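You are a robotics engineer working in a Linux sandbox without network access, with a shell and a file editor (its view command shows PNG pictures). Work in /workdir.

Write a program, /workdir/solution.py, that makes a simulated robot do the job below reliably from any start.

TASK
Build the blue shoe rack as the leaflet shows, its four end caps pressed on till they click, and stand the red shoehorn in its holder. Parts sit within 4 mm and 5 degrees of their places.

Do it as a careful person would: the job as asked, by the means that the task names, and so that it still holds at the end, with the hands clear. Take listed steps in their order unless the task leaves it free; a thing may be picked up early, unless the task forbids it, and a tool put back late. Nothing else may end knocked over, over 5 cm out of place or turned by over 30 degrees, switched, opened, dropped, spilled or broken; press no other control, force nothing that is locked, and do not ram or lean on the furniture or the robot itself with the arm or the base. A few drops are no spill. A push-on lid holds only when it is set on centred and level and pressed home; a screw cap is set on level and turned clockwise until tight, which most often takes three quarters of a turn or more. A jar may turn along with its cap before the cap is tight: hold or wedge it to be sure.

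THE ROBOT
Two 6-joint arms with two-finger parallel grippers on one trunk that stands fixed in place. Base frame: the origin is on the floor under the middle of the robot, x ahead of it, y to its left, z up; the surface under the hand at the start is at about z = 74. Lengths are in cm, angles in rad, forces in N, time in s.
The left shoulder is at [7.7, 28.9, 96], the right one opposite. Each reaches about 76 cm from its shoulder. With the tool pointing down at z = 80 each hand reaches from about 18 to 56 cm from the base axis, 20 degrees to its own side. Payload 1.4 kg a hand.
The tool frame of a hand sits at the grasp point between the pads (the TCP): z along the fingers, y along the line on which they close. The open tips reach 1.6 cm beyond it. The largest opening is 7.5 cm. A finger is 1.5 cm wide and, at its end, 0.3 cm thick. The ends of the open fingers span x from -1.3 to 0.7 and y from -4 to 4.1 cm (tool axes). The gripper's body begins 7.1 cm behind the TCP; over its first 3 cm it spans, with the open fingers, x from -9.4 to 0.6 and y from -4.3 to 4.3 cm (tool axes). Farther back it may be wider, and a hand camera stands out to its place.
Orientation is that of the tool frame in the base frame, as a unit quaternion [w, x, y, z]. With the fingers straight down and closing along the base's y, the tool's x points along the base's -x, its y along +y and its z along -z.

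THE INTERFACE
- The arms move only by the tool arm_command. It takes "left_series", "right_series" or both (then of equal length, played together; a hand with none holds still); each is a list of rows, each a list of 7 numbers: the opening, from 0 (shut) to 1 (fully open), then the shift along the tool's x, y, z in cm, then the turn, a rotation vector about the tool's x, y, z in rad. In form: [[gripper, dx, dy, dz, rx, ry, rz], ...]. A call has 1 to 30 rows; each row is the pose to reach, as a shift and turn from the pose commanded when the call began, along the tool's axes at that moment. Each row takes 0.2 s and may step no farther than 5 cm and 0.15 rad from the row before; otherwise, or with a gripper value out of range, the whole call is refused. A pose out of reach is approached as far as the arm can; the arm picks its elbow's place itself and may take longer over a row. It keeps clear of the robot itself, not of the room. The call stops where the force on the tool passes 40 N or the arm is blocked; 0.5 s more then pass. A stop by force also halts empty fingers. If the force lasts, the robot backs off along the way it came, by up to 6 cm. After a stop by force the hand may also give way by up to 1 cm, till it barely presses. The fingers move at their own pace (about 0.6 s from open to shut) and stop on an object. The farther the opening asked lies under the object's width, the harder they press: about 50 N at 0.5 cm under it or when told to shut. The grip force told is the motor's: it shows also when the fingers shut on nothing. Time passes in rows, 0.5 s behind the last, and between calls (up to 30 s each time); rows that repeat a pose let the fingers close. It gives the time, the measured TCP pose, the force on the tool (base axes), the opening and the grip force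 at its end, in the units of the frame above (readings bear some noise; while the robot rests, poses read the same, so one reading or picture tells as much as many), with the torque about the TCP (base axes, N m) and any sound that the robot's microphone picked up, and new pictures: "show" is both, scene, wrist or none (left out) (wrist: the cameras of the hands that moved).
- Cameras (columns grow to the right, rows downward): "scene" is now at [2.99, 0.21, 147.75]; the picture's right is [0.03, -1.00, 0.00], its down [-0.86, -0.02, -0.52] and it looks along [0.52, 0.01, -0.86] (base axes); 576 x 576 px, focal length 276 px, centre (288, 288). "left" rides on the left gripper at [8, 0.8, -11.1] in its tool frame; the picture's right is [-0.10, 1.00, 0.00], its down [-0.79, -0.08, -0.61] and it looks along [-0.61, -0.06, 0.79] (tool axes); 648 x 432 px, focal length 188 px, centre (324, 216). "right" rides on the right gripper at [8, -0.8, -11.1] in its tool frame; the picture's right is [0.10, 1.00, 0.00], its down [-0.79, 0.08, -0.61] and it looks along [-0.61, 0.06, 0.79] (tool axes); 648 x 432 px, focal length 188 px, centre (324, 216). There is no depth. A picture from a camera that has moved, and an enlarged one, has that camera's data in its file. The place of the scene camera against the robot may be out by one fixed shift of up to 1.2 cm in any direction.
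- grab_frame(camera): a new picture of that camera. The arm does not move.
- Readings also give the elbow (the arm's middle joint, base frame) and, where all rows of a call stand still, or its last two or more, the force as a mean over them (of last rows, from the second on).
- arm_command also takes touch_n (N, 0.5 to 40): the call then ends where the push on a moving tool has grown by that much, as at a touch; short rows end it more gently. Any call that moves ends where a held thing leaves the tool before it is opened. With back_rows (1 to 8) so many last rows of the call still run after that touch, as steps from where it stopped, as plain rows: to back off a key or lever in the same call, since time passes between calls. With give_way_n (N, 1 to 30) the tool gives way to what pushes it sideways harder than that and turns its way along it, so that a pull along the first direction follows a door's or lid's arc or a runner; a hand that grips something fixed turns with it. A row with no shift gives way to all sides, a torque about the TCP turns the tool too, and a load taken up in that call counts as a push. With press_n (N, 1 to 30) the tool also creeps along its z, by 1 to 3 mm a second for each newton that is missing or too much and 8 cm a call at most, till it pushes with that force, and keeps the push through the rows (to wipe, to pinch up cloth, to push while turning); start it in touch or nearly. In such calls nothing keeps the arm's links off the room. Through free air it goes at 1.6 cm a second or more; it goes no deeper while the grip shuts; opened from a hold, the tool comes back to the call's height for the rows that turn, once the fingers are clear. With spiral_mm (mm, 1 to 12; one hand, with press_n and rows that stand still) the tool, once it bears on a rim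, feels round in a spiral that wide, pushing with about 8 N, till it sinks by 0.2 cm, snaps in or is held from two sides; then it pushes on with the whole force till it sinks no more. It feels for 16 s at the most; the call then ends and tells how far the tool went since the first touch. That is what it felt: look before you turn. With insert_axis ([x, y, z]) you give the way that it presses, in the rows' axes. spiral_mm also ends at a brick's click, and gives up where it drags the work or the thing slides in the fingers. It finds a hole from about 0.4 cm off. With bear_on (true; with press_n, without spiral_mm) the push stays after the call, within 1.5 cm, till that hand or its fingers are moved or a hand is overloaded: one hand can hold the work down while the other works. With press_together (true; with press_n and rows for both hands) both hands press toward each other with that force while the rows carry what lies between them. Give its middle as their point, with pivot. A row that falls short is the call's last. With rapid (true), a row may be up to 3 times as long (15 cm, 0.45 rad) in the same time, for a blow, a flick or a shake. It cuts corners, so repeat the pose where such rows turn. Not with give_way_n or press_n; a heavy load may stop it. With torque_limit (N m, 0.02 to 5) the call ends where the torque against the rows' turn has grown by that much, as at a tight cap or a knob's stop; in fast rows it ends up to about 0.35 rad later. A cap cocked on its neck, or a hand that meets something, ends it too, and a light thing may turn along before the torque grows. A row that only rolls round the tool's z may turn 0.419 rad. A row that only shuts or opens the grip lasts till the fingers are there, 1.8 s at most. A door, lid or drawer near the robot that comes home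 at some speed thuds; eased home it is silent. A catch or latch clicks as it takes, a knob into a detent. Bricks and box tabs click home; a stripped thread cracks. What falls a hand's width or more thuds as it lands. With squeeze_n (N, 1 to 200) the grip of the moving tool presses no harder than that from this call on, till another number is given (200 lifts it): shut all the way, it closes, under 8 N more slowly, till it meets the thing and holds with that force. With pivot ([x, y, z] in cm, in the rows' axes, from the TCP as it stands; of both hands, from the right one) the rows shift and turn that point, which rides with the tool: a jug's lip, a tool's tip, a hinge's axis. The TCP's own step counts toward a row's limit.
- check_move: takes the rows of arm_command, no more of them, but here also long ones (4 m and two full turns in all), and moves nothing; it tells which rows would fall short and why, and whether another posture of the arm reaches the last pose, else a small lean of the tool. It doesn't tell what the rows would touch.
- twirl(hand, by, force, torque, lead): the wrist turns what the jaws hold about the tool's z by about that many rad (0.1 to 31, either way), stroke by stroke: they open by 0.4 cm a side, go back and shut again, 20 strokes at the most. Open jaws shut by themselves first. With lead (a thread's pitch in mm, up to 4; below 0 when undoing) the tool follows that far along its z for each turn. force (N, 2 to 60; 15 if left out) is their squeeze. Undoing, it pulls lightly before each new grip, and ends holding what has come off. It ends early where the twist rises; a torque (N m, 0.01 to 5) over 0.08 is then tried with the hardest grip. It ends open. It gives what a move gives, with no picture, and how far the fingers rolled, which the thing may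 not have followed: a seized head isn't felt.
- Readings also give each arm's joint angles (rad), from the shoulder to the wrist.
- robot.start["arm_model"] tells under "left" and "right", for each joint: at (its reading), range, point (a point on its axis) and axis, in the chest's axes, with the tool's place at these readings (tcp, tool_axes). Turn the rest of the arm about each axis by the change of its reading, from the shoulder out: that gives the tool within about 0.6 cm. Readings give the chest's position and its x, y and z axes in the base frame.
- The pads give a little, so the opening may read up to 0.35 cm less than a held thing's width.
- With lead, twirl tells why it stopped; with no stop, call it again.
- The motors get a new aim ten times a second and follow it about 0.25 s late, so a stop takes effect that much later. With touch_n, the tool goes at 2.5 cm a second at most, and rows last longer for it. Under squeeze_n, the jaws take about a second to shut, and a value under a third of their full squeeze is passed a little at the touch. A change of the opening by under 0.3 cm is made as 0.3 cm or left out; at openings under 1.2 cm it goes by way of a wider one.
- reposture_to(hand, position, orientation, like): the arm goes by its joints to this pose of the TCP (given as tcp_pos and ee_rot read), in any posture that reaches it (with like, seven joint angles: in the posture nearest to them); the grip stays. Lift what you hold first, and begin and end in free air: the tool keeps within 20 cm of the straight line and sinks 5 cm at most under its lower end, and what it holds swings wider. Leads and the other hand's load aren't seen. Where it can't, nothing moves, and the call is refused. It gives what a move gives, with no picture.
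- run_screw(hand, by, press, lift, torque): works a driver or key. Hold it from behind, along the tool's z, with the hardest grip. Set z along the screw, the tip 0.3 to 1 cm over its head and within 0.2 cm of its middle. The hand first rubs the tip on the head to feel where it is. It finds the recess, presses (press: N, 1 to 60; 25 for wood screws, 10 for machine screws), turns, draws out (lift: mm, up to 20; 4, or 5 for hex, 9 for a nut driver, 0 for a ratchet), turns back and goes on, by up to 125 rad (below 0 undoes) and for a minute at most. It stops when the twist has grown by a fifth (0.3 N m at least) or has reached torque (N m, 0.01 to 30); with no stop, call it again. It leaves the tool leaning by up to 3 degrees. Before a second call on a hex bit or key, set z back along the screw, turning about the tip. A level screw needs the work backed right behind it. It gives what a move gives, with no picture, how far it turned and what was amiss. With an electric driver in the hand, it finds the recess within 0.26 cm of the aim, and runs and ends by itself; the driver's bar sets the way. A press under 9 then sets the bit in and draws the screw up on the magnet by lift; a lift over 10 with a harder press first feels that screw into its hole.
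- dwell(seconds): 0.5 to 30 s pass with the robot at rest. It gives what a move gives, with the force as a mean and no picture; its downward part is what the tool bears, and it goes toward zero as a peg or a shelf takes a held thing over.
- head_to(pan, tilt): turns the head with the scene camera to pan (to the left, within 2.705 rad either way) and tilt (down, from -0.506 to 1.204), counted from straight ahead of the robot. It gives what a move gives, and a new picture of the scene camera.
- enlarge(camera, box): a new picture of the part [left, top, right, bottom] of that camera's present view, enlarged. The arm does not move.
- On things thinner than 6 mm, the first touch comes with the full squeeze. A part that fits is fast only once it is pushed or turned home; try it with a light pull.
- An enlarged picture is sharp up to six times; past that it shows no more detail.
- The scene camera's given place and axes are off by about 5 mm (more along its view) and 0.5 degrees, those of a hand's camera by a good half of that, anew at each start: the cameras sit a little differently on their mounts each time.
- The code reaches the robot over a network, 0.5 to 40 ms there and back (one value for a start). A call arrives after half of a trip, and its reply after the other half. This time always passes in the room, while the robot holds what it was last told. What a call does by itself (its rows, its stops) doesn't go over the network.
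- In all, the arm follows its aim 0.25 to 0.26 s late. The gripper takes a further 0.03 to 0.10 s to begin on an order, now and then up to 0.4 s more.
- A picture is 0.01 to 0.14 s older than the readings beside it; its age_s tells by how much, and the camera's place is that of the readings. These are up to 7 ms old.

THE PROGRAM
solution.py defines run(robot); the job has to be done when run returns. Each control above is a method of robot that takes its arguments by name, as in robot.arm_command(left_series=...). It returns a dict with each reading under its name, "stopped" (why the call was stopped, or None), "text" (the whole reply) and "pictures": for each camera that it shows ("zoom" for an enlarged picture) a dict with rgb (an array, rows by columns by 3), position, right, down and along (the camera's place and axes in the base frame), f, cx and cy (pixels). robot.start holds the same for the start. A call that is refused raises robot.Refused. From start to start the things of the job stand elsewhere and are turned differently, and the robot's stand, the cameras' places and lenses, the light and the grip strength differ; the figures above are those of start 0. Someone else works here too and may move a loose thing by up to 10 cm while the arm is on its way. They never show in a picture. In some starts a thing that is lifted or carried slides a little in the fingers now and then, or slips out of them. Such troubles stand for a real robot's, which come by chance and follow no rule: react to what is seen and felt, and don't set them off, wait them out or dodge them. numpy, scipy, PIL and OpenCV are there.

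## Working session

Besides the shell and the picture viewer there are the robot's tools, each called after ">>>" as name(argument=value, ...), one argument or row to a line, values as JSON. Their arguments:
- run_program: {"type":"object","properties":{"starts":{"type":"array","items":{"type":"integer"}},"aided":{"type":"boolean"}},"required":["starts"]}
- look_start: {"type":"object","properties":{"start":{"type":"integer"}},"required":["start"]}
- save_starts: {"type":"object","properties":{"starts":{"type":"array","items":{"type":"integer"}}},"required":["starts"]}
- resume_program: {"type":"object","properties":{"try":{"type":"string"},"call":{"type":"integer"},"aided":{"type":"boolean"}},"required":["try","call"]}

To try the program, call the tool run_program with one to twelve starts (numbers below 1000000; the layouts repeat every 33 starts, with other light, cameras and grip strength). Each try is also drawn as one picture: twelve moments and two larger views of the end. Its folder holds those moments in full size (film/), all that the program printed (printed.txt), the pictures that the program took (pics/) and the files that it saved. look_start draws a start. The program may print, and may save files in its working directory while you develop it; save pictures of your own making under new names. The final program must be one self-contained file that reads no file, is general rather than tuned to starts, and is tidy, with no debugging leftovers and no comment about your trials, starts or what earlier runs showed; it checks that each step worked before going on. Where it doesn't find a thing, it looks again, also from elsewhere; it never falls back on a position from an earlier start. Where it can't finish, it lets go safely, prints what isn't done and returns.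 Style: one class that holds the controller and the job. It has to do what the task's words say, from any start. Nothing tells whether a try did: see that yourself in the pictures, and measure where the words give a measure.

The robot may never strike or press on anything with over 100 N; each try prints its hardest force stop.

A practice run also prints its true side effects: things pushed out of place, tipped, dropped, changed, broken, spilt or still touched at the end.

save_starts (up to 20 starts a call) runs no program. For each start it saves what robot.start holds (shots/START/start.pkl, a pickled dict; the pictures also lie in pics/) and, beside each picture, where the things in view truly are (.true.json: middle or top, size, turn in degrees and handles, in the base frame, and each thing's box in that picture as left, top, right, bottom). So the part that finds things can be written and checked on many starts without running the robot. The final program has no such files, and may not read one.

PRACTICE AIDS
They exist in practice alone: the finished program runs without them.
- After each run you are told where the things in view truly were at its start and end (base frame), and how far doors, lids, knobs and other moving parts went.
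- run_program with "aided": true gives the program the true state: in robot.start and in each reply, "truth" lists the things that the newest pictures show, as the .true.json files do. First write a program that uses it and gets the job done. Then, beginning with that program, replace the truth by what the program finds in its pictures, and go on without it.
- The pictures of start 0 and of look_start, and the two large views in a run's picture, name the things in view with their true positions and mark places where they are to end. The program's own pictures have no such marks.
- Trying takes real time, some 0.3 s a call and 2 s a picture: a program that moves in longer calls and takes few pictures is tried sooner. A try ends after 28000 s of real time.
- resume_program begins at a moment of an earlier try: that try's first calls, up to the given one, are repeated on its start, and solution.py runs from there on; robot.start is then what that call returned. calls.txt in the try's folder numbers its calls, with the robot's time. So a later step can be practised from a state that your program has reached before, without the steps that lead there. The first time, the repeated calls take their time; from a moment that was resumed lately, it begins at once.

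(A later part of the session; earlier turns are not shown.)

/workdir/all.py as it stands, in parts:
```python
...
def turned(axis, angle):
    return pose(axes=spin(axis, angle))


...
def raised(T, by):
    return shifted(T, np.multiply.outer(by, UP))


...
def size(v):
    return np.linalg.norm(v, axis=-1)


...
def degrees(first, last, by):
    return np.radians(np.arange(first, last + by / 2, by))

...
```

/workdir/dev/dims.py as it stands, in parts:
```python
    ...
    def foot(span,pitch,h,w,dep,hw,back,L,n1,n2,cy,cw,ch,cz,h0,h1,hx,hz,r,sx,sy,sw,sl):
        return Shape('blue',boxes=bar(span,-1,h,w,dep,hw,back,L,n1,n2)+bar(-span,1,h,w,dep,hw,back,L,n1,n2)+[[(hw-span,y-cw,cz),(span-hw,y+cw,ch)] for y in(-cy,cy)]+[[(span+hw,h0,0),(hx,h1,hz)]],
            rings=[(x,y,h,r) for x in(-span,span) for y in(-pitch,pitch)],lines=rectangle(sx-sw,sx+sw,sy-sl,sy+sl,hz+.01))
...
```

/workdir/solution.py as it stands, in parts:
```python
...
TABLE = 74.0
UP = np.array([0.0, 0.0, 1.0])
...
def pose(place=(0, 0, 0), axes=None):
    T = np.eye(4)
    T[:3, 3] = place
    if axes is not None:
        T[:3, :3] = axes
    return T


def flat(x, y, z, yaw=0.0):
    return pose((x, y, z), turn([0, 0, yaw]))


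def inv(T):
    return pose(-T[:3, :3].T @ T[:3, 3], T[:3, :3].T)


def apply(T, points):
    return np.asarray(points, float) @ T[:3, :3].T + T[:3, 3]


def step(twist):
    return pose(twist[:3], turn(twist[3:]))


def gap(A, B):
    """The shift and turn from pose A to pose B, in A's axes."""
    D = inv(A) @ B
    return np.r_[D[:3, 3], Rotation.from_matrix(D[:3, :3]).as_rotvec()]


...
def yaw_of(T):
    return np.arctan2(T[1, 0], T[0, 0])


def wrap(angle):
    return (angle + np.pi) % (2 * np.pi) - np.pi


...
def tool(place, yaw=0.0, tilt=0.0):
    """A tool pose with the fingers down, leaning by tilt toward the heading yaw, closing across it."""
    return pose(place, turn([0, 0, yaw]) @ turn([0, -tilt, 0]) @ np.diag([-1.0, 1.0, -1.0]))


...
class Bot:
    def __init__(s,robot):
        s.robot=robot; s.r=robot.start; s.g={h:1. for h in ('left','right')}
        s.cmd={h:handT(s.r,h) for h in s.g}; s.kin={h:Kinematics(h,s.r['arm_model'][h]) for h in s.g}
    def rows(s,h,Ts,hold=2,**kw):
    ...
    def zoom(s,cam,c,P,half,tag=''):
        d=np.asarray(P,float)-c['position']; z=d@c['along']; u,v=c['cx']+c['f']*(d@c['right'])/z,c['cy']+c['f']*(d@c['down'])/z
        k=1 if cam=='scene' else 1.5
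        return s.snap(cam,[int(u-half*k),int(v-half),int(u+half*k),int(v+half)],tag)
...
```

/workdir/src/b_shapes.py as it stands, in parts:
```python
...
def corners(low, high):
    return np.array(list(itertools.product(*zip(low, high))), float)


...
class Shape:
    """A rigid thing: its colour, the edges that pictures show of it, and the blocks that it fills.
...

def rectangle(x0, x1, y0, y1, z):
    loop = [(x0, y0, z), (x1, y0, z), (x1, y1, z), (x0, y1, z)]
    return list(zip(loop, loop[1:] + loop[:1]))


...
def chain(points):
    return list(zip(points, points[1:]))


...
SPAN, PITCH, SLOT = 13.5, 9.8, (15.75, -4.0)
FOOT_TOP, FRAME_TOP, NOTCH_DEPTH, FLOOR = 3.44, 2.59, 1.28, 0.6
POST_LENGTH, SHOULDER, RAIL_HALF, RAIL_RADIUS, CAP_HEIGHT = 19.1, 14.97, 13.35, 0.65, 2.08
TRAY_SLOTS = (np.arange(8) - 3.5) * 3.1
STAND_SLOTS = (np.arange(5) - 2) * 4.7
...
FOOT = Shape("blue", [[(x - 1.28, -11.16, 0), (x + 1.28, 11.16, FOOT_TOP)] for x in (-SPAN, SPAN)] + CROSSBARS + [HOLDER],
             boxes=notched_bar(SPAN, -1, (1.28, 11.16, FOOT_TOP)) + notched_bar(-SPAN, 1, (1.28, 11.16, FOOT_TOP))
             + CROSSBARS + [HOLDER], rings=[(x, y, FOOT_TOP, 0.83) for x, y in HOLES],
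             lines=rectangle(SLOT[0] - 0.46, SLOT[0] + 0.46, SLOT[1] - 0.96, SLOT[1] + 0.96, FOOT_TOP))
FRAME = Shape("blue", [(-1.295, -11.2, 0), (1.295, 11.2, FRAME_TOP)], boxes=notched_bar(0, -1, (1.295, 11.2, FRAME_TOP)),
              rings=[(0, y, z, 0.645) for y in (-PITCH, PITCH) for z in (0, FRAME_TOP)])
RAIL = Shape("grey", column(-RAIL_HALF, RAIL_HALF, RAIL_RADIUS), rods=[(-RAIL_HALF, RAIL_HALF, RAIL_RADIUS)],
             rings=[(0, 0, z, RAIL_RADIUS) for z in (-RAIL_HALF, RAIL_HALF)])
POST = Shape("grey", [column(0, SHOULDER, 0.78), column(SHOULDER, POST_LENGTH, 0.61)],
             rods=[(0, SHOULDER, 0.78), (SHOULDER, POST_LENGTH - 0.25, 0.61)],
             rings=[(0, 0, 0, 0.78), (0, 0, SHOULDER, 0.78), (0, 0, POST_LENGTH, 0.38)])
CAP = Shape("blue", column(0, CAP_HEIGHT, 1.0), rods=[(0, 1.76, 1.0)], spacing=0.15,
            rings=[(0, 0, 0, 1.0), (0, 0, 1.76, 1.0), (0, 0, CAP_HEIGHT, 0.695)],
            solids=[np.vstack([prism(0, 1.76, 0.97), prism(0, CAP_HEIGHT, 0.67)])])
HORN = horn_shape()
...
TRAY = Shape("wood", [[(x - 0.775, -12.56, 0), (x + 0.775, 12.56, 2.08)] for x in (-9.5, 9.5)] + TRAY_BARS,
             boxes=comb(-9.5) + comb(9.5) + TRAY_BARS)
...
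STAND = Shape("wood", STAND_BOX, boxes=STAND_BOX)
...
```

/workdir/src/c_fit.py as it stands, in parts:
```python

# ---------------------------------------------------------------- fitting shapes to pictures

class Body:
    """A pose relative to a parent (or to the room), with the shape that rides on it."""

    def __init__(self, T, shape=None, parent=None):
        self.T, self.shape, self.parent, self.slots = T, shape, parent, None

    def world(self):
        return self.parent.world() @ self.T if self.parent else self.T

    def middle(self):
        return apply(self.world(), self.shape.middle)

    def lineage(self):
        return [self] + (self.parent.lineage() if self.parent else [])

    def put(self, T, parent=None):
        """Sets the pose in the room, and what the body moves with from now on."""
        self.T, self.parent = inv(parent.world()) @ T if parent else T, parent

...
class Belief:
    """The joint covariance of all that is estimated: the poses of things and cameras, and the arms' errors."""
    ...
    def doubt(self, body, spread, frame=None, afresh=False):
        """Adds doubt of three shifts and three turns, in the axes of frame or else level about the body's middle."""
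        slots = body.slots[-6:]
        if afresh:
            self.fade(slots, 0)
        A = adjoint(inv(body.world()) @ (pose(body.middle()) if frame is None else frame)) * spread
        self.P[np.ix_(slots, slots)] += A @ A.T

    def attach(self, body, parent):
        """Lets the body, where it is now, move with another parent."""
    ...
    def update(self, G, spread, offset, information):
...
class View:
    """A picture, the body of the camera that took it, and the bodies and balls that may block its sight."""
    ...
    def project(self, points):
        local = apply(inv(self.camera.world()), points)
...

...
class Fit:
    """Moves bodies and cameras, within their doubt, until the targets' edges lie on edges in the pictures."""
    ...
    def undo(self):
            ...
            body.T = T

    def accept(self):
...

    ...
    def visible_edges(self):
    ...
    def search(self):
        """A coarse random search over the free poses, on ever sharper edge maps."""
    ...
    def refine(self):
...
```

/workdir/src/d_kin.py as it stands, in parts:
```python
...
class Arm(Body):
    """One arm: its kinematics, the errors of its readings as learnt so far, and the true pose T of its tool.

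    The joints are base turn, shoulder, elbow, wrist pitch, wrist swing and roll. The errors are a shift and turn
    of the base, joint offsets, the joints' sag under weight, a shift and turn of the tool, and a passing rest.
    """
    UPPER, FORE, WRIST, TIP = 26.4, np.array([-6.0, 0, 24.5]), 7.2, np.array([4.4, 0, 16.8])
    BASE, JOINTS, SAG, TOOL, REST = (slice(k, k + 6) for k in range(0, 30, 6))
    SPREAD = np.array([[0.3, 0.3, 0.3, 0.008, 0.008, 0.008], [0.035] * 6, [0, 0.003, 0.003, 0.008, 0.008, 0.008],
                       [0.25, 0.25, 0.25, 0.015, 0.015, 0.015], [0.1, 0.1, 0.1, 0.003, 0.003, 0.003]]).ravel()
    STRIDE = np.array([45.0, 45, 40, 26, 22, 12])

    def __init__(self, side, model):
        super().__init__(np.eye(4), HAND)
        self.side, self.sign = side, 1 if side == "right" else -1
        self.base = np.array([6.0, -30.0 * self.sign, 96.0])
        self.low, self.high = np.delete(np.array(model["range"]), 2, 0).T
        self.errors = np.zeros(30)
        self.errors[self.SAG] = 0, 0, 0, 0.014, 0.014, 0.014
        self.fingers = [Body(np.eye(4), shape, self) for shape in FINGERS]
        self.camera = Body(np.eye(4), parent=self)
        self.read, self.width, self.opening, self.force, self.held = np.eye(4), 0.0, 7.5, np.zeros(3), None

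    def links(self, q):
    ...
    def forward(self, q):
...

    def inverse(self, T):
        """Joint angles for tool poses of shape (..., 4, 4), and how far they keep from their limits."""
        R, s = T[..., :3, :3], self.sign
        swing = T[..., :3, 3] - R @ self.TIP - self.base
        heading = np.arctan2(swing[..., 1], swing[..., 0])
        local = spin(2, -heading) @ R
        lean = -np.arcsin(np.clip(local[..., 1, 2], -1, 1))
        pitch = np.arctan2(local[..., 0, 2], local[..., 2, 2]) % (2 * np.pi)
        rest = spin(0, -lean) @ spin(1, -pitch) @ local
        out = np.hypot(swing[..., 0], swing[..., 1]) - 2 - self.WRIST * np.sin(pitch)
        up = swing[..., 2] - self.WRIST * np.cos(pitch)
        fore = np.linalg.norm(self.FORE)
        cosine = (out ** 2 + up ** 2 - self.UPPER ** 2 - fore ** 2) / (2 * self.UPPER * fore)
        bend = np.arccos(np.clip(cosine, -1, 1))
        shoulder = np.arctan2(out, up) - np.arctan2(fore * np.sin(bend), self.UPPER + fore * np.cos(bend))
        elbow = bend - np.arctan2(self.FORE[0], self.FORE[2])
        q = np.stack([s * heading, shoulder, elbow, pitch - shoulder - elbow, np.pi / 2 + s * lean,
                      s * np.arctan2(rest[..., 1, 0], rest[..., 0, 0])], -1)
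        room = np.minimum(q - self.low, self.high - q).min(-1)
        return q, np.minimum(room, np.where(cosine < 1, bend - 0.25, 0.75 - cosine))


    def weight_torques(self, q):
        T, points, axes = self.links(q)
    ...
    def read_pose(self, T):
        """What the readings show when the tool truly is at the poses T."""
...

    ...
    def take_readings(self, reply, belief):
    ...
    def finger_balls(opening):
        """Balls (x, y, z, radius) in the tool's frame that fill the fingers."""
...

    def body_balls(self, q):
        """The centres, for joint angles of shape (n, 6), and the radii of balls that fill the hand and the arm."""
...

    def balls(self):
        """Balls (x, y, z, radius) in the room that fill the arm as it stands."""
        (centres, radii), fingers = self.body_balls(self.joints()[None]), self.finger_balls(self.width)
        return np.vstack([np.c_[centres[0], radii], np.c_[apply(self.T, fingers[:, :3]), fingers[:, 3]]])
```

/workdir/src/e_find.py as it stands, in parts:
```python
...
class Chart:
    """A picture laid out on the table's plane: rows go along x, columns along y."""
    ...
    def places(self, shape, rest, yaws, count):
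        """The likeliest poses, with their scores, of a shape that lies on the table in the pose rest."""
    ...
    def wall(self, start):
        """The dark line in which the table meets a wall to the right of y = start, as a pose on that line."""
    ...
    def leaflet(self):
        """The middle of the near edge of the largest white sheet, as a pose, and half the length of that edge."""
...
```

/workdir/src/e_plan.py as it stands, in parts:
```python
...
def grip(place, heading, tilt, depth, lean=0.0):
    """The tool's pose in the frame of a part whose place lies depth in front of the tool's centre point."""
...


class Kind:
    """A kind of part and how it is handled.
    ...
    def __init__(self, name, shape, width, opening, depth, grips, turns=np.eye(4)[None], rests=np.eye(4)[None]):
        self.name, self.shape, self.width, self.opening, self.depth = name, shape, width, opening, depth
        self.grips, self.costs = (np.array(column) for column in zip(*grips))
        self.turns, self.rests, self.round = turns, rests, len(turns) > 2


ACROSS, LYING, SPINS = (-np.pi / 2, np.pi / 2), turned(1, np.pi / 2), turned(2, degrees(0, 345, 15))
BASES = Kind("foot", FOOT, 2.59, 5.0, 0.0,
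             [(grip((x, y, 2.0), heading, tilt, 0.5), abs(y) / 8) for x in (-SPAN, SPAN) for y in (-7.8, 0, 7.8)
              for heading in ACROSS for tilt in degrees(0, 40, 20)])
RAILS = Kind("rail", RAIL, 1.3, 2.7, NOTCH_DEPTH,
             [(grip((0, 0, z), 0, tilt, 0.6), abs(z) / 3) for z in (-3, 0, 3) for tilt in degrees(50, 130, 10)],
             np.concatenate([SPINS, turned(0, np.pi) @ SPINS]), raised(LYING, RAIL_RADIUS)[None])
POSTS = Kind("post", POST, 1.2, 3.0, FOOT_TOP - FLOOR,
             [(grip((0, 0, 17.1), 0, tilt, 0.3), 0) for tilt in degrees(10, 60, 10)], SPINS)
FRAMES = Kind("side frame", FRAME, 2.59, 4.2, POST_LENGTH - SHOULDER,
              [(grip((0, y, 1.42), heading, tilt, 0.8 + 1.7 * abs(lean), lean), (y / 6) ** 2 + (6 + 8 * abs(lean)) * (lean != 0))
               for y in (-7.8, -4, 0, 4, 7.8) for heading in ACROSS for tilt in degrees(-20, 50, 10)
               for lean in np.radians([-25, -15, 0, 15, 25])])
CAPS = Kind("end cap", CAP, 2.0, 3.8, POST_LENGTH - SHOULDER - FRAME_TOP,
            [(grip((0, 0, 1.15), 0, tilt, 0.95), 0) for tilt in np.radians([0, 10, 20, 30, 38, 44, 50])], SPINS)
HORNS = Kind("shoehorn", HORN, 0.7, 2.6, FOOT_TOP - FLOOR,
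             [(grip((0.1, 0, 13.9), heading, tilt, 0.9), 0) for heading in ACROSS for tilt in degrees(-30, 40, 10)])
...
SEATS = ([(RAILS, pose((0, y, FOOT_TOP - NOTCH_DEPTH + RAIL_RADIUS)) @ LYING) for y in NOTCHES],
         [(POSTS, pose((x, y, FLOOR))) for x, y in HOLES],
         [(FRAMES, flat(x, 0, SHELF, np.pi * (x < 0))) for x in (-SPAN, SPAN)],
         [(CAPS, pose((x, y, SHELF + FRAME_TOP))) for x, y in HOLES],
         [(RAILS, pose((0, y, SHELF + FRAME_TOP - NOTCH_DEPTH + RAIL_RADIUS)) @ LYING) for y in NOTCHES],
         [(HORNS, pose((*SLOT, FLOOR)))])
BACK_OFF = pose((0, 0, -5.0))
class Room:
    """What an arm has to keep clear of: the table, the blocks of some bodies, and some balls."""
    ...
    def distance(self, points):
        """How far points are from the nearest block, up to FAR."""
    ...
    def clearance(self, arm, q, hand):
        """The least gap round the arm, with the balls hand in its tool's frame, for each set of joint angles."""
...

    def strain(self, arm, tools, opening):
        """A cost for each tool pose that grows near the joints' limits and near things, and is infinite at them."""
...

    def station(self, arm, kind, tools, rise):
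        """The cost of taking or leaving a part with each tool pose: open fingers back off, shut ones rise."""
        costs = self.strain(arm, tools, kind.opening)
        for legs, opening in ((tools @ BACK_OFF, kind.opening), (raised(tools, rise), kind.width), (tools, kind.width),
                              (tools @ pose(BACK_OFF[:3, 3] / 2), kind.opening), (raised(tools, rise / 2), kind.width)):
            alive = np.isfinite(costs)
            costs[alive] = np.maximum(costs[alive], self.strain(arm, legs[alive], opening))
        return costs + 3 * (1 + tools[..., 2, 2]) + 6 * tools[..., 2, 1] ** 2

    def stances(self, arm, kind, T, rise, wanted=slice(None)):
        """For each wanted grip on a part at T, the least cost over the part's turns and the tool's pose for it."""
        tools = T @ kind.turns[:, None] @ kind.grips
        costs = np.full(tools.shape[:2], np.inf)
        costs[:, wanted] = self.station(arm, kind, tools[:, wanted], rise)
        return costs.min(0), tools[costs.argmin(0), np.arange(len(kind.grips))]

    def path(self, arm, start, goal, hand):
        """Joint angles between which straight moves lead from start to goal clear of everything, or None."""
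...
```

```bash
cd /workdir
python3 - <<'EOF'
s=open('src/e_plan.py').read()
s=s.replace('''    def station(self, arm, kind, tools, rise):
        """The cost of taking or leaving a part with each tool pose: open fingers back off, shut ones rise."""
        costs = self.strain(arm, tools, kind.opening)
        for legs, opening in ((tools @ BACK_OFF, kind.opening), (raised(tools, rise), kind.width), (tools, kind.width),
                              (tools @ pose(BACK_OFF[:3, 3] / 2), kind.opening), (raised(tools, rise / 2), kind.width)):
            alive = np.isfinite(costs)
            costs[alive] = np.maximum(costs[alive], self.strain(arm, legs[alive], opening))
''','''    def station(self, arm, kind, tools, opening):
        """The cost of taking or leaving a part with each tool pose: open fingers back off, shut ones rise."""
        costs = self.strain(arm, tools, opening)
        for legs, width in ((tools @ BACK_OFF, opening), (raised(tools, kind.rise), kind.width), (tools, kind.width),
                            (tools @ pose(BACK_OFF[:3, 3] / 2), opening), (raised(tools, kind.rise / 2), kind.width)):
            alive = np.isfinite(costs)
            costs[alive] = np.maximum(costs[alive], self.strain(arm, legs[alive], width))
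''')
s=s.replace('''    def stances(self, arm, kind, T, rise, wanted=slice(None)):''','''    def stances(self, arm, kind, T, opening, wanted=slice(None)):''')
s=s.replace("self.station(arm, kind, tools[:, wanted], rise)","self.station(arm, kind, tools[:, wanted], opening)")
s=s.replace('''        self.turns, self.rests, self.round = turns, rests, len(turns) > 2
''','''        self.turns, self.rests, self.rise, self.slack = turns, rests, depth + 2, width + 1
''')
s=s.replace('BASES = Kind("foot", FOOT, 2.59, 5.0, 0.0,','BASES = Kind("foot", FOOT, 2.59, 4.6, 4.5,')
open('src/e_plan.py','w').write(s)
s=open('src/c_fit.py').read()
s=s.replace('''    def __init__(self, T, shape=None, parent=None):
        self.T, self.shape, self.parent, self.slots = T, shape, parent, None
''','''    def __init__(self, T, shape=None, parent=None, kind=None):
        self.T, self.shape, self.parent, self.kind, self.slots = T, shape, parent, kind, None
''')
s=s.replace('''    def lineage(self):''','''    def hull(self):
        return apply(self.world(), self.shape.hull)

    def lineage(self):''')
open('src/c_fit.py','w').write(s)
s=open('src/d_kin.py').read()
s=s.replace("0, 0, 0, 0.014, 0.014, 0.014","0, 0, 0, 0.014, 0.014, 0").replace("[0, 0.003, 0.003, 0.008, 0.008, 0.008]","[0, 0.003, 0.003, 0.008, 0.008, 0.004]")
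s=s.replace('''0.75 - cosine))


    def weight''','''0.75 - cosine))

    def weight''')
s=s.replace('''        self.read, self.width, self.opening, self.force, self.held = np.eye(4), 0.0, 7.5, np.zeros(3), None
''','''        self.read, self.width, self.opening, self.force, self.held = np.eye(4), 0.0, self.WIDEST, np.zeros(3), None
        self.park = self.inverse(tool((36, -31 * self.sign, 114), 0, 0.95))[0]
''')
s=s.replace("    STRIDE = np.array([45.0, 45, 40, 26, 22, 12])\n","    STRIDE, WIDEST = np.array([45.0, 45, 40, 26, 22, 12]), 7.5\n")
s=s[:s.index("    def balls(self):")]+'''    def balls(self, q):
        """Balls (x, y, z, radius) in the room that fill the arm at the joint angles q."""
        (centres, radii), fingers = self.body_balls(q[None]), self.finger_balls(self.width)
        return np.vstack([np.c_[centres[0], radii], np.c_[apply(self.forward(q), fingers[:, :3]), fingers[:, 3]]])

    def hand_balls(self):
        """Balls in the tool's frame that fill the fingers and what they hold."""
        if not self.held:
            return np.vstack([self.finger_balls(self.width), self.finger_balls(self.opening)])
        load = self.held.shape.balls
        return np.vstack([self.finger_balls(self.width), np.c_[apply(self.held.T, load[:, :3]), load[:, 3]]])
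'''
open('src/d_kin.py','w').write(s)
s=open('src/b_shapes.py').read()
s=s.replace('''def rectangle(''','''def obstacle(T, low, high):
    return Body(T, Shape("grey", [(low, high)], solids=[corners(low, high)]))


def rectangle(''') if False else s
open('src/b_shapes.py','w').write(s)
EOF
cat > src/f_job.py <<'EOF'


# ---------------------------------------------------------------- the job

Plan = namedtuple("Plan", "cost arm part grip goal")


class Setback(Exception):
    """A step went wrong, and may be tried again after a new look at the table."""


def camera_pose(picture):
    axes = np.stack([picture[name] for name in ("right", "down", "along")], 1)
    return pose(picture["position"], Rotation.from_matrix(axes).as_matrix())


def obstacle(T, low, high):
    return Body(T, Shape("grey", [(low, high)], solids=[corners(low, high)]))


class ShoeRack:
    """Controls the robot and does the job."""
    MATCH = 0.58
    NUDGED = (0.25, 0.25, 0, 0, 0, 0.015)
    ROUGH = (1.0, 1.0, 0, 0, 0, 0.06)
    SLID = (0.2, 0.02, 0.2, 0.004, 0.03, 0.004)
    WORK, WORK_RANGE = np.array([38.0, -5.0, -0.87]), np.array([5.0, 8.0, 0.4])

    def __init__(self, robot):
        self.robot, self.belief, self.reply = robot, Belief(), robot.start
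        self.left, self.right = self.arms = [Arm(side, robot.start["arm_model"][side]) for side in ("left", "right")]
        self.head, self.lenses = self.belief.add(Body(np.eye(4)), (0.7, 0.7, 0.9, 0.009, 0.009, 0.009)), {}
        for arm in self.arms:
            self.belief.add(arm, Arm.SPREAD)
            self.belief.add(arm.camera, (0.25, 0.25, 0.25, 0.005, 0.005, 0.005))
            arm.take_readings(robot.start, self.belief)
            arm.camera.T = inv(arm.read) @ camera_pose(robot.start["pictures"][arm.side])
            self.lenses[arm.side] = View(robot.start["pictures"][arm.side], arm.camera)
        self.scenery = [obstacle(np.eye(4), (-20, -48, 0), (16.5, 48, 90))]
        self.things, self.seated = [], {}
        self.foot = self.tray = self.stand = None

    # ------------------------------------------------------------ moving

    def command(self, arm, origin, reads, **options):
        """Sends the tool through poses, given as its readings should show them, from the pose origin."""
        rows = np.c_[np.full(len(reads), arm.opening / arm.WIDEST), gap(origin, np.array(reads))]
        self.reply = self.robot.arm_command(**{arm.side + "_series": rows.tolist()}, **options)
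        arm.take_readings(self.reply, self.belief)
        return not self.reply["stopped"]

    def follow(self, arm, poses):
        reads = [arm.read, *arm.read_pose(np.array([*poses, poses[-1], poses[-1]]))]
        return all(self.command(arm, reads[k], reads[k + 1:k + 17]) for k in range(0, len(reads) - 1, 16))

    def move(self, arm, T, pace=1.5):
        """Moves the tool straight to a pose, by pace cm a row, and makes up for what the joints fall short."""
        for _ in range(3):
            way = gap(arm.T, T)
            if size(way[:3]) + 20 * size(way[3:]) < 0.05:
                break
            count = int(max(size(way[:3]) / pace, size(way[3:]) / 0.06)) + 1
            if not self.follow(arm, arm.T @ step(np.outer(np.arange(1, count + 1) / count, way))):
                return False
        return True

    def travel(self, arm, q):
        """Takes the arm round all obstacles to the joint angles q, with the other arm parked."""
        other = self.arms[arm is self.left]
        if size((other.joints() - other.park) * other.STRIDE) > 6 and q is not arm.park:
            self.travel(other, other.park)
        route = self.room(arm, [arm.held]).path(arm, arm.joints(), q, arm.hand_balls())
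        if route is None:
            raise Setback("no free way for the %s arm" % arm.side)
        joints = []
        for a, b in chain(list(route)):
            count = int(max(size((b - a) * arm.STRIDE) / 2.6, np.abs(b - a).sum() / 0.085)) + 3
            share = np.arange(1, count + 1) / count
            joints += [a + s * (b - a) for s in share - 0.06 * np.sin(2 * np.pi * share)]
        if not self.follow(arm, arm.forward(joints)):
            raise Setback("the %s arm was stopped on its way" % arm.side)

    def go(self, arm, T):
        self.travel(arm, arm.inverse(T)[0])

    def park(self):
        for arm in self.arms:
            if size((arm.joints() - arm.park) * arm.STRIDE) > 6:
                self.travel(arm, arm.park)

    def set_fingers(self, arm, opening):
        arm.opening = opening
        self.command(arm, arm.read, [arm.read] * 5)

    def room(self, arm, without=(), imagined=()):
        """What the arm has to keep clear of while the other one is parked."""
        other = self.arms[arm is self.left]
        balls = other.balls(other.park)
        bodies = [body for body in self.things if body not in without]
        return Room(bodies + self.scenery + list(imagined), balls[balls[:, 3] > 1])

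    # ------------------------------------------------------------ looking

    def view(self, arm=None, around=None, border=0.0):
        """A picture from an arm's camera, or else the head's, enlarged round some points if they are given."""
        name = arm.side if arm else "scene"
        lens = self.lenses[name]
        if around is None:
            picture = self.robot.grab_frame(camera=name)["pictures"][name]
        else:
            pixels, depth = lens.project(np.reshape(around, (-1, 3)))
            half = ((np.ptp(pixels, axis=0) / 2 + border * lens.f / max(depth.min(), 3)) / lens.size).max()
            half = np.ceil(np.clip(half, 1 / 12, 1 / 2) * 72) / 72 * lens.size
            centre = np.clip((pixels.min(0) + pixels.max(0)) / 2, half, lens.size - half).round()
            picture = self.robot.enlarge(camera=name, box=np.r_[centre - half, centre + half].round().tolist())["pictures"]["zoom"]
        if arm:
            return View(picture, arm.camera, [*self.things, arm, *arm.fingers])
        return View(picture, self.head, self.things, np.vstack([each.balls(each.joints()) for each in self.arms]))

    def observe(self, views, targets, landmarks=()):
        """Fits the targets and landmarks to the views, and keeps the result if every target matches."""
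        fit = Fit(self.belief, views, list(dict.fromkeys([*targets, *landmarks]))).search().refine()
        matched = min(fit.share(target) for target in targets) > self.MATCH
        fit.accept() if matched else fit.undo()
        return matched

    def add(self, shape, T=np.eye(4), parent=None, kind=None, spread=(0,) * 6):
        self.things.append(self.belief.add(Body(T, shape, parent, kind), spread))
        return self.things[-1]

    def riders(self, body):
        return [thing for thing in self.things if body in thing.lineage()]

    def find(self, body, view, arm=None):
        """Searches a view of the table for a body that lies on it, and fits it in an enlarged picture."""
        family = self.riders(body)
        chart = Chart(view, [thing for thing in self.things if thing not in family] + self.scenery[2:3])
        yaws = [0.0] if body.shape is CAP else degrees(0, 175, 5)
        for score, T in chart.places(body.shape, np.eye(4), yaws, 3):
            if score < 0.25:
                break
            body.put(T)
            zoom, shares = self.view(arm, body.hull(), 5), []
            targets = [thing for thing in family if thing.kind is not RAILS]
            guesses = [T] if body.shape in (CAP, TRAY) else [T, T @ turned(2, np.pi)]
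            for guess in guesses:
                body.put(guess)
                self.belief.doubt(body, self.ROUGH, afresh=True)
                fit = Fit(self.belief, [zoom], targets).search().refine()
                shares.append(fit.share())
                fit.undo()
            body.put(guesses[np.argmax(shares)])
            self.belief.doubt(body, self.ROUGH, afresh=True)
            if self.observe([zoom], [body], targets):
                return True
        return False

    def overlook(self, arm, point, side=0.0):
        """Takes an arm's camera to where it looks down on a point of the table, and gives its view."""
        heading = np.arctan2(*(point[:2] - arm.base[:2])[::-1]) + side
        tools = np.array([tool((*(point[:2] - back * np.array([np.cos(yaw), np.sin(yaw)])), TABLE + 25), yaw, tilt)
                          for yaw in heading + np.radians([0, -20, 20]) for back in (12, 6, 18, 26) for tilt in (0, 0.3)])
        self.go(arm, tools[self.room(arm).strain(arm, tools, arm.opening).argmin()])
        return self.view(arm)

    def loose(self, kind):
        return [thing for thing in self.things if thing.kind is kind and thing not in self.seated.values()]

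    def discover(self, kind, count, view, arm=None):
        """Adds parts of a kind that lie in view, until so many are known."""
        while sum(thing.kind is kind for thing in self.things) < count:
            if not self.find(self.add(kind.shape, kind=kind), view, arm):
                self.things.pop()
                break

    def survey(self):
        """Raises the arms out of the head's view, finds the things, and learns how the hands' cameras sit."""
        picture = self.robot.head_to(pan=0.0, tilt=0.95)["pictures"]["scene"]
        self.head.T, self.lenses["scene"] = camera_pose(picture), View(picture, self.head)
        for arm in self.arms:
            self.move(arm, raised(arm.T, max(0, TABLE + 30 - arm.T[2, 3])), 3)
        self.park()
        for arm in self.arms:
            self.observe([self.view(arm, np.vstack([finger.hull()[:4] for finger in arm.fingers]), 2)], arm.fingers)
        view = self.view()
        self.foot = self.add(FOOT, kind=BASES)
        self.need(self.find(self.foot, view), "the foot is not to be seen")
        self.tray = self.add(TRAY)
        for y in TRAY_SLOTS:
            self.add(RAIL, pose((0, y, 2.0)) @ LYING, self.tray, RAILS, (0.02, 0.03, 0.05, 0.002, 0.002, 0))
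        self.need(self.find(self.tray, view), "the rails are not to be seen")
        self.stand = self.add(STAND)
        self.add(HORN, flat(STAND_SLOTS[0], 0, FLOOR, -np.pi / 2), self.stand, HORNS, (0.05, 0.05, 0.03, 0.03, 0.05, 0.02))
        for x in STAND_SLOTS[1:]:
            self.add(POST, pose((x, 0, FLOOR)), self.stand, POSTS, (0.04, 0.04, 0.02, 0.004, 0.004, 0))
        self.need(self.find(self.stand, view), "the posts are not to be seen")
        chart = Chart(view, self.things)
        edge, half = chart.leaflet()
        self.scenery += [obstacle(chart.wall(self.stand.hull()[:, 1].min())[1], (-60, -30, 0), (60, 0.5, 100)),
                         obstacle(edge, (0, -half, 0), (20, half, 35)),
                         obstacle(flat(45, self.tray.hull()[:, 1].max() + 6, TABLE), (-30, 0, 0), (50, 40, 18))]
        self.discover(FRAMES, 2, view)
        self.discover(CAPS, 4, view)
        for arm, holder in zip(self.arms, (self.tray, self.stand)):
            for target in (self.foot, holder):
                self.observe([self.overlook(arm, target.middle())], [target], [self.foot, holder, *self.loose(FRAMES)])

    def review(self):
        """Parks the arms, checks that the things on the table are where they were, and finds those that are not."""
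        self.park()
        view, moved = self.view(), []
        for body in [thing for thing in self.things if thing.parent is None]:
            self.belief.doubt(body, self.NUDGED)
            if not self.observe([self.view(None, body.hull(), 4)], [body]):
                moved.append(body)
        self.things = [thing for thing in self.things if thing not in moved or thing.kind in (None, BASES)]
        for body in moved:
            if body in self.things:
                self.need(self.find(body, view), "the foot, the rails or the posts are no longer to be seen")
        self.discover(FRAMES, 2, view)
        self.discover(CAPS, 4, view)

    @staticmethod
    def need(condition, otherwise):
        if not condition:
            raise Setback(otherwise)

    # ------------------------------------------------------------ planning

    def plans(self, part, goals, imagined=(), without=()):
        """For each goal pose, the cheapest way for one arm to take the part there with one grip."""
        kind, best = part.kind, [Plan(np.inf, None, part, None, goal) for goal in goals]
        for arm in self.arms:
            room = self.room(arm, [part, *without], imagined)
            costs, tools = room.stances(arm, kind, part.world(), kind.opening)
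            costs = costs + kind.costs
            for k, goal in enumerate(goals if np.isfinite(costs).any() else ()):
                total = costs + room.stances(arm, kind, goal, kind.slack, costs < costs.min() + 8)[0]
                if total.min() < best[k].cost:
                    best[k] = Plan(total.min(), arm, part, inv(part.world()) @ tools[total.argmin()], goal)
        return best

    def free_spots(self, part, imagined, count):
        """Poses in which the part could lie on the table with room round it, the handiest first."""
        yaws = [0.0] if part.kind is CAPS else degrees(0, 340, 20)
        x, y, yaw = (grid.ravel() for grid in np.meshgrid(np.arange(25, 62, 2.0), np.arange(-48, 40, 2.0), yaws))
        spots = flat(x, y, TABLE, yaw) @ part.kind.rests[0]
        points = apply(spots, part.shape.balls[:, :3])
        room = Room([body for body in self.things if body is not part] + self.scenery + list(imagined))
        space = (room.distance(points) - part.shape.balls[:, 3]).min(1)
        ranks = np.hypot(x - 34, y + 28) / 10 + np.maximum(6 - space, 0)
        ranks[(space < 1.8) | (points[..., 0].min(1) < 24)] = np.inf
        chosen = []
        while len(chosen) < count and np.isfinite(ranks.min()):
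            k = ranks.argmin()
            chosen.append(spots[k])
            ranks[(np.hypot(x - x[k], y - y[k]) < 7) & (yaw == yaw[k])] = np.inf
        return chosen

    def stopover(self, part, goals, imagined=()):
        """The cheapest way to lay the part on the table so that it can go on to one of the goals from there."""
        best, least = None, np.inf
        for plan in sorted(self.plans(part, self.free_spots(part, imagined, 60)), key=lambda plan: plan.cost):
            if plan.cost < least:
                ghost = Body(plan.goal, part.shape, kind=part.kind)
                cost = plan.cost + min(onward.cost for onward in self.plans(ghost, goals, imagined, [part]))
                if cost < least - 0.5:
                    best, least = plan, cost
        return least, best

    # ------------------------------------------------------------ handling

    def landmarks(self, part):
        root = part.lineage()[-1]
        return [root] if part.kind is RAILS and root is self.tray else [part, root]

    def pick(self, plan):
        """Takes hold of a part, steered by the hand's camera, and lifts it."""
        arm, part, kind = plan.arm, plan.part, plan.part.kind
        arm.opening = kind.opening
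        self.go(arm, part.world() @ plan.grip @ BACK_OFF)
        self.belief.doubt(part.lineage()[-1], self.NUDGED)
        for _ in range(3):
            targets = self.landmarks(part)
            self.need(self.observe([self.view(arm)], targets[:1], targets), "the %s is not where it was" % kind.name)
            miss = size(gap(arm.T, part.world() @ plan.grip @ BACK_OFF)[:3])
            self.move(arm, part.world() @ plan.grip @ BACK_OFF)
            if miss < 0.6:
                break
        self.need(self.move(arm, part.world() @ plan.grip), "the hand was stopped at the %s" % kind.name)
        self.observe([self.view(arm)], targets[:1], targets)
        self.set_fingers(arm, 0)
        self.need(abs(arm.width - kind.width) < 0.6, "the fingers missed the %s" % kind.name)
        arm.held = part
        self.belief.attach(part, arm)
        miss = gap(np.eye(4), part.T @ plan.grip)
        part.T = step(miss * [1, 0, 1, 0, 1, 0]) @ inv(plan.grip)
        self.belief.doubt(part, (0.03, 0.05, 0.03, 0.015, 0.01, 0.015), arm.T)
        self.need(self.move(arm, raised(arm.T, kind.rise)), "the %s could not be lifted" % kind.name)

    def let_go(self, arm, parent):
        part, arm.held = arm.held, None
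        self.set_fingers(arm, part.kind.slack)
        self.belief.attach(part, parent)
        self.move(arm, arm.T @ BACK_OFF)

    def check_hold(self, arm):
        part = arm.held
        if arm.width < part.kind.width - 0.5:
            arm.held = None
            self.things.remove(part)
            raise Setback("the %s slipped out of the fingers" % part.kind.name)

    def best_turn(self, arm, goal):
        """The goal pose of the held part, turned so that the arm reaches it best."""
        part = arm.held
        goals = goal @ part.kind.turns
        costs = self.room(arm, [part]).station(arm, part.kind, goals @ inv(part.T), part.kind.slack)
        return goals[costs.argmin()]

    def lay_down(self, plan):
        """Moves a part to another place on the table."""
        arm, part = plan.arm, plan.part
        self.pick(plan)
        self.belief.doubt(part, (0.1, 0.1, 0.1, 0.05, 0.03, 0.02), arm.T)
        self.observe([self.view(arm)], [part])
        goal = self.best_turn(arm, plan.goal)
        self.go(arm, raised(goal, part.kind.rise) @ inv(part.T))
        self.check_hold(arm)
        self.belief.doubt(part, self.SLID, arm.T)
        self.observe([self.view(arm)], [part])
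        self.move(arm, raised(goal, part.kind.rise) @ inv(part.T))
        self.move(arm, raised(goal, 0.1) @ inv(part.T), 1.0)
        self.let_go(arm, None)
        part.put(goal)
        self.belief.doubt(part, (0.5, 0.5, 0, 0, 0, 0.03), afresh=True)
        self.need(self.observe([self.view(arm)], [part]), "the %s did not come to lie as meant" % part.kind.name)

    @staticmethod
    def joints_of(kind, T):
        """The points at which a part of a kind, at the pose T, meets the rack."""
        ends = {RAILS: [(0, 0, -RAIL_HALF), (0, 0, RAIL_HALF)], FRAMES: [(0, -PITCH, 0), (0, PITCH, 0)]}
        return apply(T, ends.get(kind, [(0, 0, 0)]))

    def watch(self, arm, part):
        """Fits a part at its seat, and the rack, to pictures from the hand and the head."""
        joints = self.joints_of(part.kind, part.world())
        views = [self.view(arm)] + [self.view(None, joint, 6) for joint in joints]
        if part.kind is not RAILS:
            views += [self.view(arm, joint, 3.5) for joint in joints]
        rack = [body for body in self.seated.values() if body.kind in (POSTS, FRAMES)]
        return self.observe(views, [self.foot] if part.kind is RAILS else [self.foot, part], [part, *rack])

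    def miss(self, part, seat):
        """How far the points at which a part meets the rack are from where they belong, at the most."""
        here, there = self.joints_of(part.kind, part.world()), self.joints_of(part.kind, seat)
        return min(size(here - there).max(), size(here - there[::-1]).max())

    def insert(self, arm, seat):
        """Brings the held part over its seat, lines it up by sight, and lowers it home."""
        part, kind = arm.held, arm.held.kind
        seat = inv(self.foot.T) @ self.best_turn(arm, self.foot.T @ seat)

        def over(height):
            return raised(self.foot.T @ seat, height)

        self.go(arm, over(kind.rise) @ inv(part.T))
        self.belief.doubt(self.foot, self.NUDGED)
        for _ in range(3):
            self.check_hold(arm)
            self.belief.doubt(part, self.SLID, arm.T)
            for _ in range(5):
                self.need(self.watch(arm, part), "the %s and its seat are not to be seen" % kind.name)
                miss = self.miss(part, over(kind.depth + 0.3))
                self.move(arm, over(kind.depth + 0.3) @ inv(part.T))
                if miss < 0.12:
                    break
            if self.lower(arm, over(kind.depth - 0.8) @ inv(part.T)) and self.lower(arm, over(0) @ inv(part.T)):
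                return
            self.move(arm, over(kind.depth + 1) @ inv(part.T))
        raise Setback("the %s would not go into its seat" % kind.name)

    def lower(self, arm, T):
        """Lowers the tool gently to a pose, and tells whether it got there."""
        count = int(size(T[:3, 3] - arm.T[:3, 3]) / 0.4) + 1
        self.follow(arm, arm.T @ step(np.outer(np.arange(1, count + 1) / count, gap(arm.T, T))))
        return arm.T[2, 3] - T[2, 3] < 0.3

    def press(self, arm):
        """Presses straight down, and tells whether something clicked."""
        down = arm.read[:3, :3].T @ -UP
        self.command(arm, arm.read, [arm.read] * 10, press_n=28, insert_axis=down.tolist())
        return "click" in self.reply["text"].lower()

    def fit_part(self, kind, seat):
        """Takes one loose part of a kind to a seat of the rack, and checks that it sits there."""
        self.need(self.loose(kind), "no %s is to be seen" % kind.name)
        aim = seat @ pose((0, 0, 1)) @ turned(1, 0.07) if kind is HORNS else seat
        plan = min((self.plans(part, [self.foot.T @ aim])[0] for part in self.loose(kind)), key=lambda plan: plan.cost)
        if plan.cost > 9 and kind in (FRAMES, CAPS):
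            cost, detour = min((self.stopover(part, [self.foot.T @ aim]) for part in self.loose(kind)), key=lambda way: way[0])
            if cost < plan.cost + 4 and np.isfinite(cost):
                self.lay_down(detour)
                plan = self.plans(detour.part, [self.foot.T @ aim])[0]
        self.need(np.isfinite(plan.cost), "no %s can be brought to its seat" % kind.name)
        arm, part = plan.arm, plan.part
        self.pick(plan)
        self.insert(arm, aim)
        if kind is CAPS:
            self.press(arm)
        self.let_go(arm, self.foot)
        part.T = seat
        self.belief.doubt(part, (0.1, 0.1, 0.2, 0.01, 0.01, 0.01), afresh=True)
        self.belief.doubt(self.foot, self.NUDGED)
        self.need(self.watch(arm, part) and self.miss(part, self.foot.T @ seat) < 0.35, "the %s does not sit" % kind.name)
        return part

    # ------------------------------------------------------------ the steps

    def awkwardness(self, x, y, yaw):
        """How hard it is for the arms to reach every seat of a foot that lies there."""
        return np.square(np.stack([x - self.WORK[0], y - self.WORK[1], wrap(yaw - self.WORK[2])], -1) / self.WORK_RANGE).sum(-1)

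    def skeleton(self, T):
        """The foot with its posts, as they would stand at the pose T."""
        return [Body(T, FOOT)] + [Body(T @ seat, POST) for _, seat in SEATS[1]]

    def seats_for(self, kind, T):
        return [T @ seat for each, seat in itertools.chain(*SEATS) if each is kind]

    def place_foot(self):
        """Brings the foot within reach of both arms, and clears that place of small parts first."""
        for _ in range(8):
            if self.awkwardness(*self.foot.T[:2, 3], yaw_of(self.foot.T)) < 3:
                return
            x, y, yaw = (grid.ravel() for grid in np.meshgrid(np.arange(33, 47), np.arange(-16, 8), degrees(-85, -15, 7)))
            goals, small = flat(x, y, TABLE, yaw), self.loose(FRAMES) + self.loose(CAPS)
            points, radii = apply(goals, FOOT.balls[:, :3]), FOOT.balls[:, 3]
            fixed = Room([body for body in self.things if body not in [self.foot, *small]] + self.scenery)
            space = (fixed.distance(points) - radii).min(1)
            inside = [np.maximum(np.abs(apply(inv(goals), part.hull())[..., :2]) - [14.8, 11.2], 0) for part in small]
            in_way = np.array([np.minimum(size(out).min(1), (Room([part]).distance(points) - radii).min(1)) < 2
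                               for part, out in zip(small, inside)]).reshape(-1, len(goals))
            ranks = self.awkwardness(x, y, yaw)
            ranks = np.where((space > 1.5) & (ranks < 2.6), ranks + 2.5 * in_way.sum(0) + np.maximum(4 - space, 0), np.inf)
            self.need(np.isfinite(ranks.min()), "there is no room for the foot")
            goal = goals[ranks.argmin()]
            blockers = [part for part, blocks in zip(small, in_way[:, ranks.argmin()]) if blocks]
            if blockers:
                plan = self.stopover(blockers[0], self.seats_for(blockers[0].kind, goal), self.skeleton(goal))[1]
                self.need(plan, "the %s is in the way of the foot" % blockers[0].kind.name)
            else:
                plan = self.plans(self.foot, [goal])[0]
                self.need(np.isfinite(plan.cost), "the foot cannot be brought within reach")
            self.lay_down(plan)
        raise Setback("the foot does not stay within reach")

    def attempt(self, action, *arguments):
        """Tries an action until it works, with a new look at the table after each setback."""
        for left in reversed(range(4)):
            try:
                return action(*arguments)
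            except Setback as setback:
                print("Setback:", setback)
                if not left:
                    raise
                self.free_hands()
                self.review()

    def free_hands(self):
        for arm in self.arms:
            if arm.held:
                self.let_go(arm, None)

    def build(self):
        self.survey()
        self.attempt(self.place_foot)
        for number, seats in enumerate(SEATS):
            if seats[0][0] in (FRAMES, CAPS):
                self.review()
            base = self.arms[seats[0][0] is not RAILS].base
            for k in np.argsort([-size((self.foot.T @ seat)[:3, 3] - base) for _, seat in seats]):
                self.seated[number, k] = self.attempt(self.fit_part, *seats[k])
        self.park()


def run(robot):
    job = ShoeRack(robot)
    try:
        job.build()
    except (Setback, robot.Refused) as trouble:
        print("Not finished:", trouble)
EOF
cat > dev/debug.py <<'EOF'


# ================================================================ development only
import pickle, sys, time, types, os, traceback, functools
np.set_printoptions(precision=2, suppress=True, linewidth=200)
_log = open("log.txt", "w", buffering=1)
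_state = dict(n=0, truth=[], calls=0, depth=0)
_NAMES = {id(v): k for k, v in list(globals().items()) if isinstance(v, Shape)}
def _name(b): return _NAMES.get(id(b.shape), "fing" if b.shape else "cam")
def L(*a): print("%5.0f" % time.process_time(), " " * _state["depth"] + " ".join(map(str, a)), file=_log)
def _pose(T): return "(%.1f %.1f %.1f|%.0f)" % (*T[:3, 3], np.degrees(yaw_of(T)))
def _tool(T): return "(%.1f %.1f %.1f|h%.0f t%.0f l%.0f)" % (*T[:3, 3], np.degrees(np.arctan2(-T[0, 1], T[1, 1])), np.degrees(np.arccos(-T[2, 2].clip(-1, 1))), np.degrees(np.arcsin(T[2, 1])))
def _fmt(a):
    if isinstance(a, Plan): return "Plan(%.1f %s %s@%s ->%s)" % (a.cost, a.arm and a.arm.side, _name(a.part), a.arm and _tool(a.part.world() @ a.grip), _pose(a.goal))
    if isinstance(a, Arm): return a.side
    if isinstance(a, Kind): return a.name
    if isinstance(a, Body): return _name(a) + _pose(a.world())
    if isinstance(a, np.ndarray) and a.shape == (4, 4): return _pose(a)
    if isinstance(a, tuple): return " ".join(map(_fmt, a))
    if isinstance(a, (bool, np.bool_, str, type(None))): return str(a)
    if isinstance(a, float): return "%.2f" % a
    return ""
def _trace(name, result=False):
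    f = getattr(ShoeRack, name, None)
    if f is None: return
    def g(self, *a, **k):
        if not result: L(name, _fmt(a), "c%d" % _state["calls"])
        _state["depth"] += 1
        try: r = f(self, *a, **k)
        except Setback as e: L("!! Setback", e); raise
        finally: _state["depth"] -= 1
        if result: L(name, _fmt(a), "=>", _fmt(r))
        return r
    setattr(ShoeRack, name, g)
for _n in "survey review place_foot fit_part pick lay_down insert let_go free_hands overlook".split(): _trace(_n)
for _n in "find stopover miss press".split(): _trace(_n, True)
def _wrap(cls, name):
    def deco(g):
        f = getattr(cls, name); setattr(cls, name, lambda self, *a, **k: g(f, self, *a, **k))
    return deco
@_wrap(ShoeRack, "command")
def _(f, self, arm, origin, reads, **o):
    r = f(self, arm, origin, reads, **o)
    e = gap(arm.read, reads[-1])
    if not r or o or _state.get("verbose") or "sound" in self.reply["text"].lower():
        L("cmd", len(reads), o, "lag", reads[-1][:3, 3] - arm.read[:3, 3], "F", arm.force, "w", arm.width, self.reply["stopped"], "|", " / ".join(l for l in self.reply["text"].split("\n") if not l.startswith(("left_", "right_", "t:", "chest", "head")))[:300])
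    return r
@_wrap(ShoeRack, "lower")
def _(f, self, arm, T, *a):
    F = arm.force; r = f(self, arm, T, *a)
    L("lower", r, "short", arm.T[:3, 3] - T[:3, 3], "F", F, "->", arm.force); return r
@_wrap(ShoeRack, "set_fingers")
def _(f, self, arm, o):
    r = f(self, arm, o); L("fingers", o, "->", arm.width, "F", arm.force); return r
@_wrap(Room, "path")
def _(f, self, arm, a, b, hand):
    r = f(self, arm, a, b, hand); L("path", arm.side, None if r is None else len(r), "to", _tool(arm.forward(b)), "gaps", self.clearance(arm, np.array([a, b]), hand)); return r
_KEY = dict(FOOT="foot", FRAME="frame", RAIL="rail", POST="post", CAP="cap", HORN="horn")
def _truth(b):
    c = [np.array(t["centre"]) for t in _state["truth"] if _KEY.get(_name(b), "?") in t["name"]]
    return min(c, key=lambda c: size(c - b.middle())) if c else None
@_wrap(ShoeRack, "observe")
def _(f, self, views, targets, landmarks=()):
    _state["n"] += 1; n = _state["n"]
    bodies = list(dict.fromkeys([*targets, *landmarks]))
    def rel(): return [inv(views[0].camera.world()) @ b.world() for b in targets]
    before, fits = rel(), []
    blob = pickle.dumps(dict(belief=self.belief, targets=targets, landmarks=landmarks, things=self.things, arms=self.arms, truth=_state["truth"], views=[(v.raw, v.camera, v.solids, v.balls) for v in views])) if KEEP_FITS else None
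    r = f(self, views, targets, landmarks)
    fit = _state["fit"]
    moves = ["%.2f" % size(apply(A, b.shape.middle) - apply(B, b.shape.middle)) for A, B, b in zip(before, rel(), targets)]
    shares = " ".join("%s %.2f/%d" % (_name(b), fit.share(b), sum(len(g) for o, g in fit.matches if o is b)) for b in bodies[:3])
    extra = ""
    for b in bodies[:2]:
        t, t0 = _truth(b), self.foot and _truth(self.foot)
        if t is not None: extra += " | %s err %s" % (_name(b), b.middle() - t)
    L("obs#%d" % n, "OK" if r else "FAIL", shares, "moved", *moves, extra)
    ims = []
    for v in views:
        im = np.clip(v.rgb * 1.3, 0, 255).astype(np.uint8); F = Fit.__new__(Fit); F.views, F.targets = [v], bodies
        for _, b, e in F.visible_edges():
            for u in v.project(apply(b.world(), e[:, :3]))[0]: cv2.circle(im, (int(u[0] * 16), int(u[1] * 16)), 9, (255, 255, 0), -1, cv2.LINE_AA, 4)
        ims.append(cv2.resize(im, None, fx=432 / im.shape[0], fy=432 / im.shape[0], interpolation=cv2.INTER_AREA))
    cv2.imwrite("o%03d.jpg" % n, np.hstack(ims)[..., ::-1], [cv2.IMWRITE_JPEG_QUALITY, 85])
    if blob and (KEEP_FITS == "all" or not r): open("o%03d.pkl" % n, "wb").write(blob)
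    return r
@_wrap(Fit, "refine")
def _(f, self, *a): _state["fit"] = self; return f(self, *a)
@_wrap(View, "__init__")
def _(f, self, picture, *a):
    f(self, picture, *a); self.raw = dict(picture, rgb=cv2.imencode(".jpg", np.asarray(picture["rgb"]), [cv2.IMWRITE_JPEG_QUALITY, 96, cv2.IMWRITE_JPEG_SAMPLING_FACTOR, cv2.IMWRITE_JPEG_SAMPLING_FACTOR_444])[1])
class _Robot:
    def __init__(s, robot): s._r, s.start, s.Refused = robot, robot.start, robot.Refused
    def __getattr__(s, name):
        def call(**k):
            _state["calls"] += 1
            r = getattr(s._r, name)(**k)
            if r.get("truth"):
                _state["truth"] = r["truth"] + (_state["truth"] if _state.get("still") else []); _state["still"] = True
            if name == "arm_command": _state["still"] = False
            return r
        return call
def _shared(name): return globals()[name]
for _k, _v in list(globals().items()):
    if isinstance(_v, (Shape, Kind)): _v._global = _k
def _reduce(self, protocol): return (_shared, (self._global,)) if hasattr(self, "_global") else object.__reduce_ex__(self, protocol)
Shape.__reduce_ex__ = Kind.__reduce_ex__ = _reduce
if __name__ not in sys.modules or not hasattr(sys.modules[__name__], "ShoeRack"):
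    sys.modules[__name__] = types.ModuleType(__name__)
_run = run
def run(robot):
    sys.modules[__name__].__dict__.update(globals())
    try: _run(_Robot(robot))
    except Exception: L(traceback.format_exc()); print(traceback.format_exc()[-600:])
    L("end calls", _state["calls"])
KEEP_FITS = "all"
EOF
cat > dev/build.sh <<'EOF'
#!/bin/bash
cd /workdir; cat src/[a-f]_*.py > solution.py
if [ "$1" = dev ]; then cat dev/debug.py >> solution.py; shift; for l in "$@"; do echo "$l" >> solution.py; done; fi
python3 -m py_compile solution.py && wc -l solution.py
EOF
chmod +x dev/build.sh; dev/build.sh dev
```

```text
1571 solution.py
```

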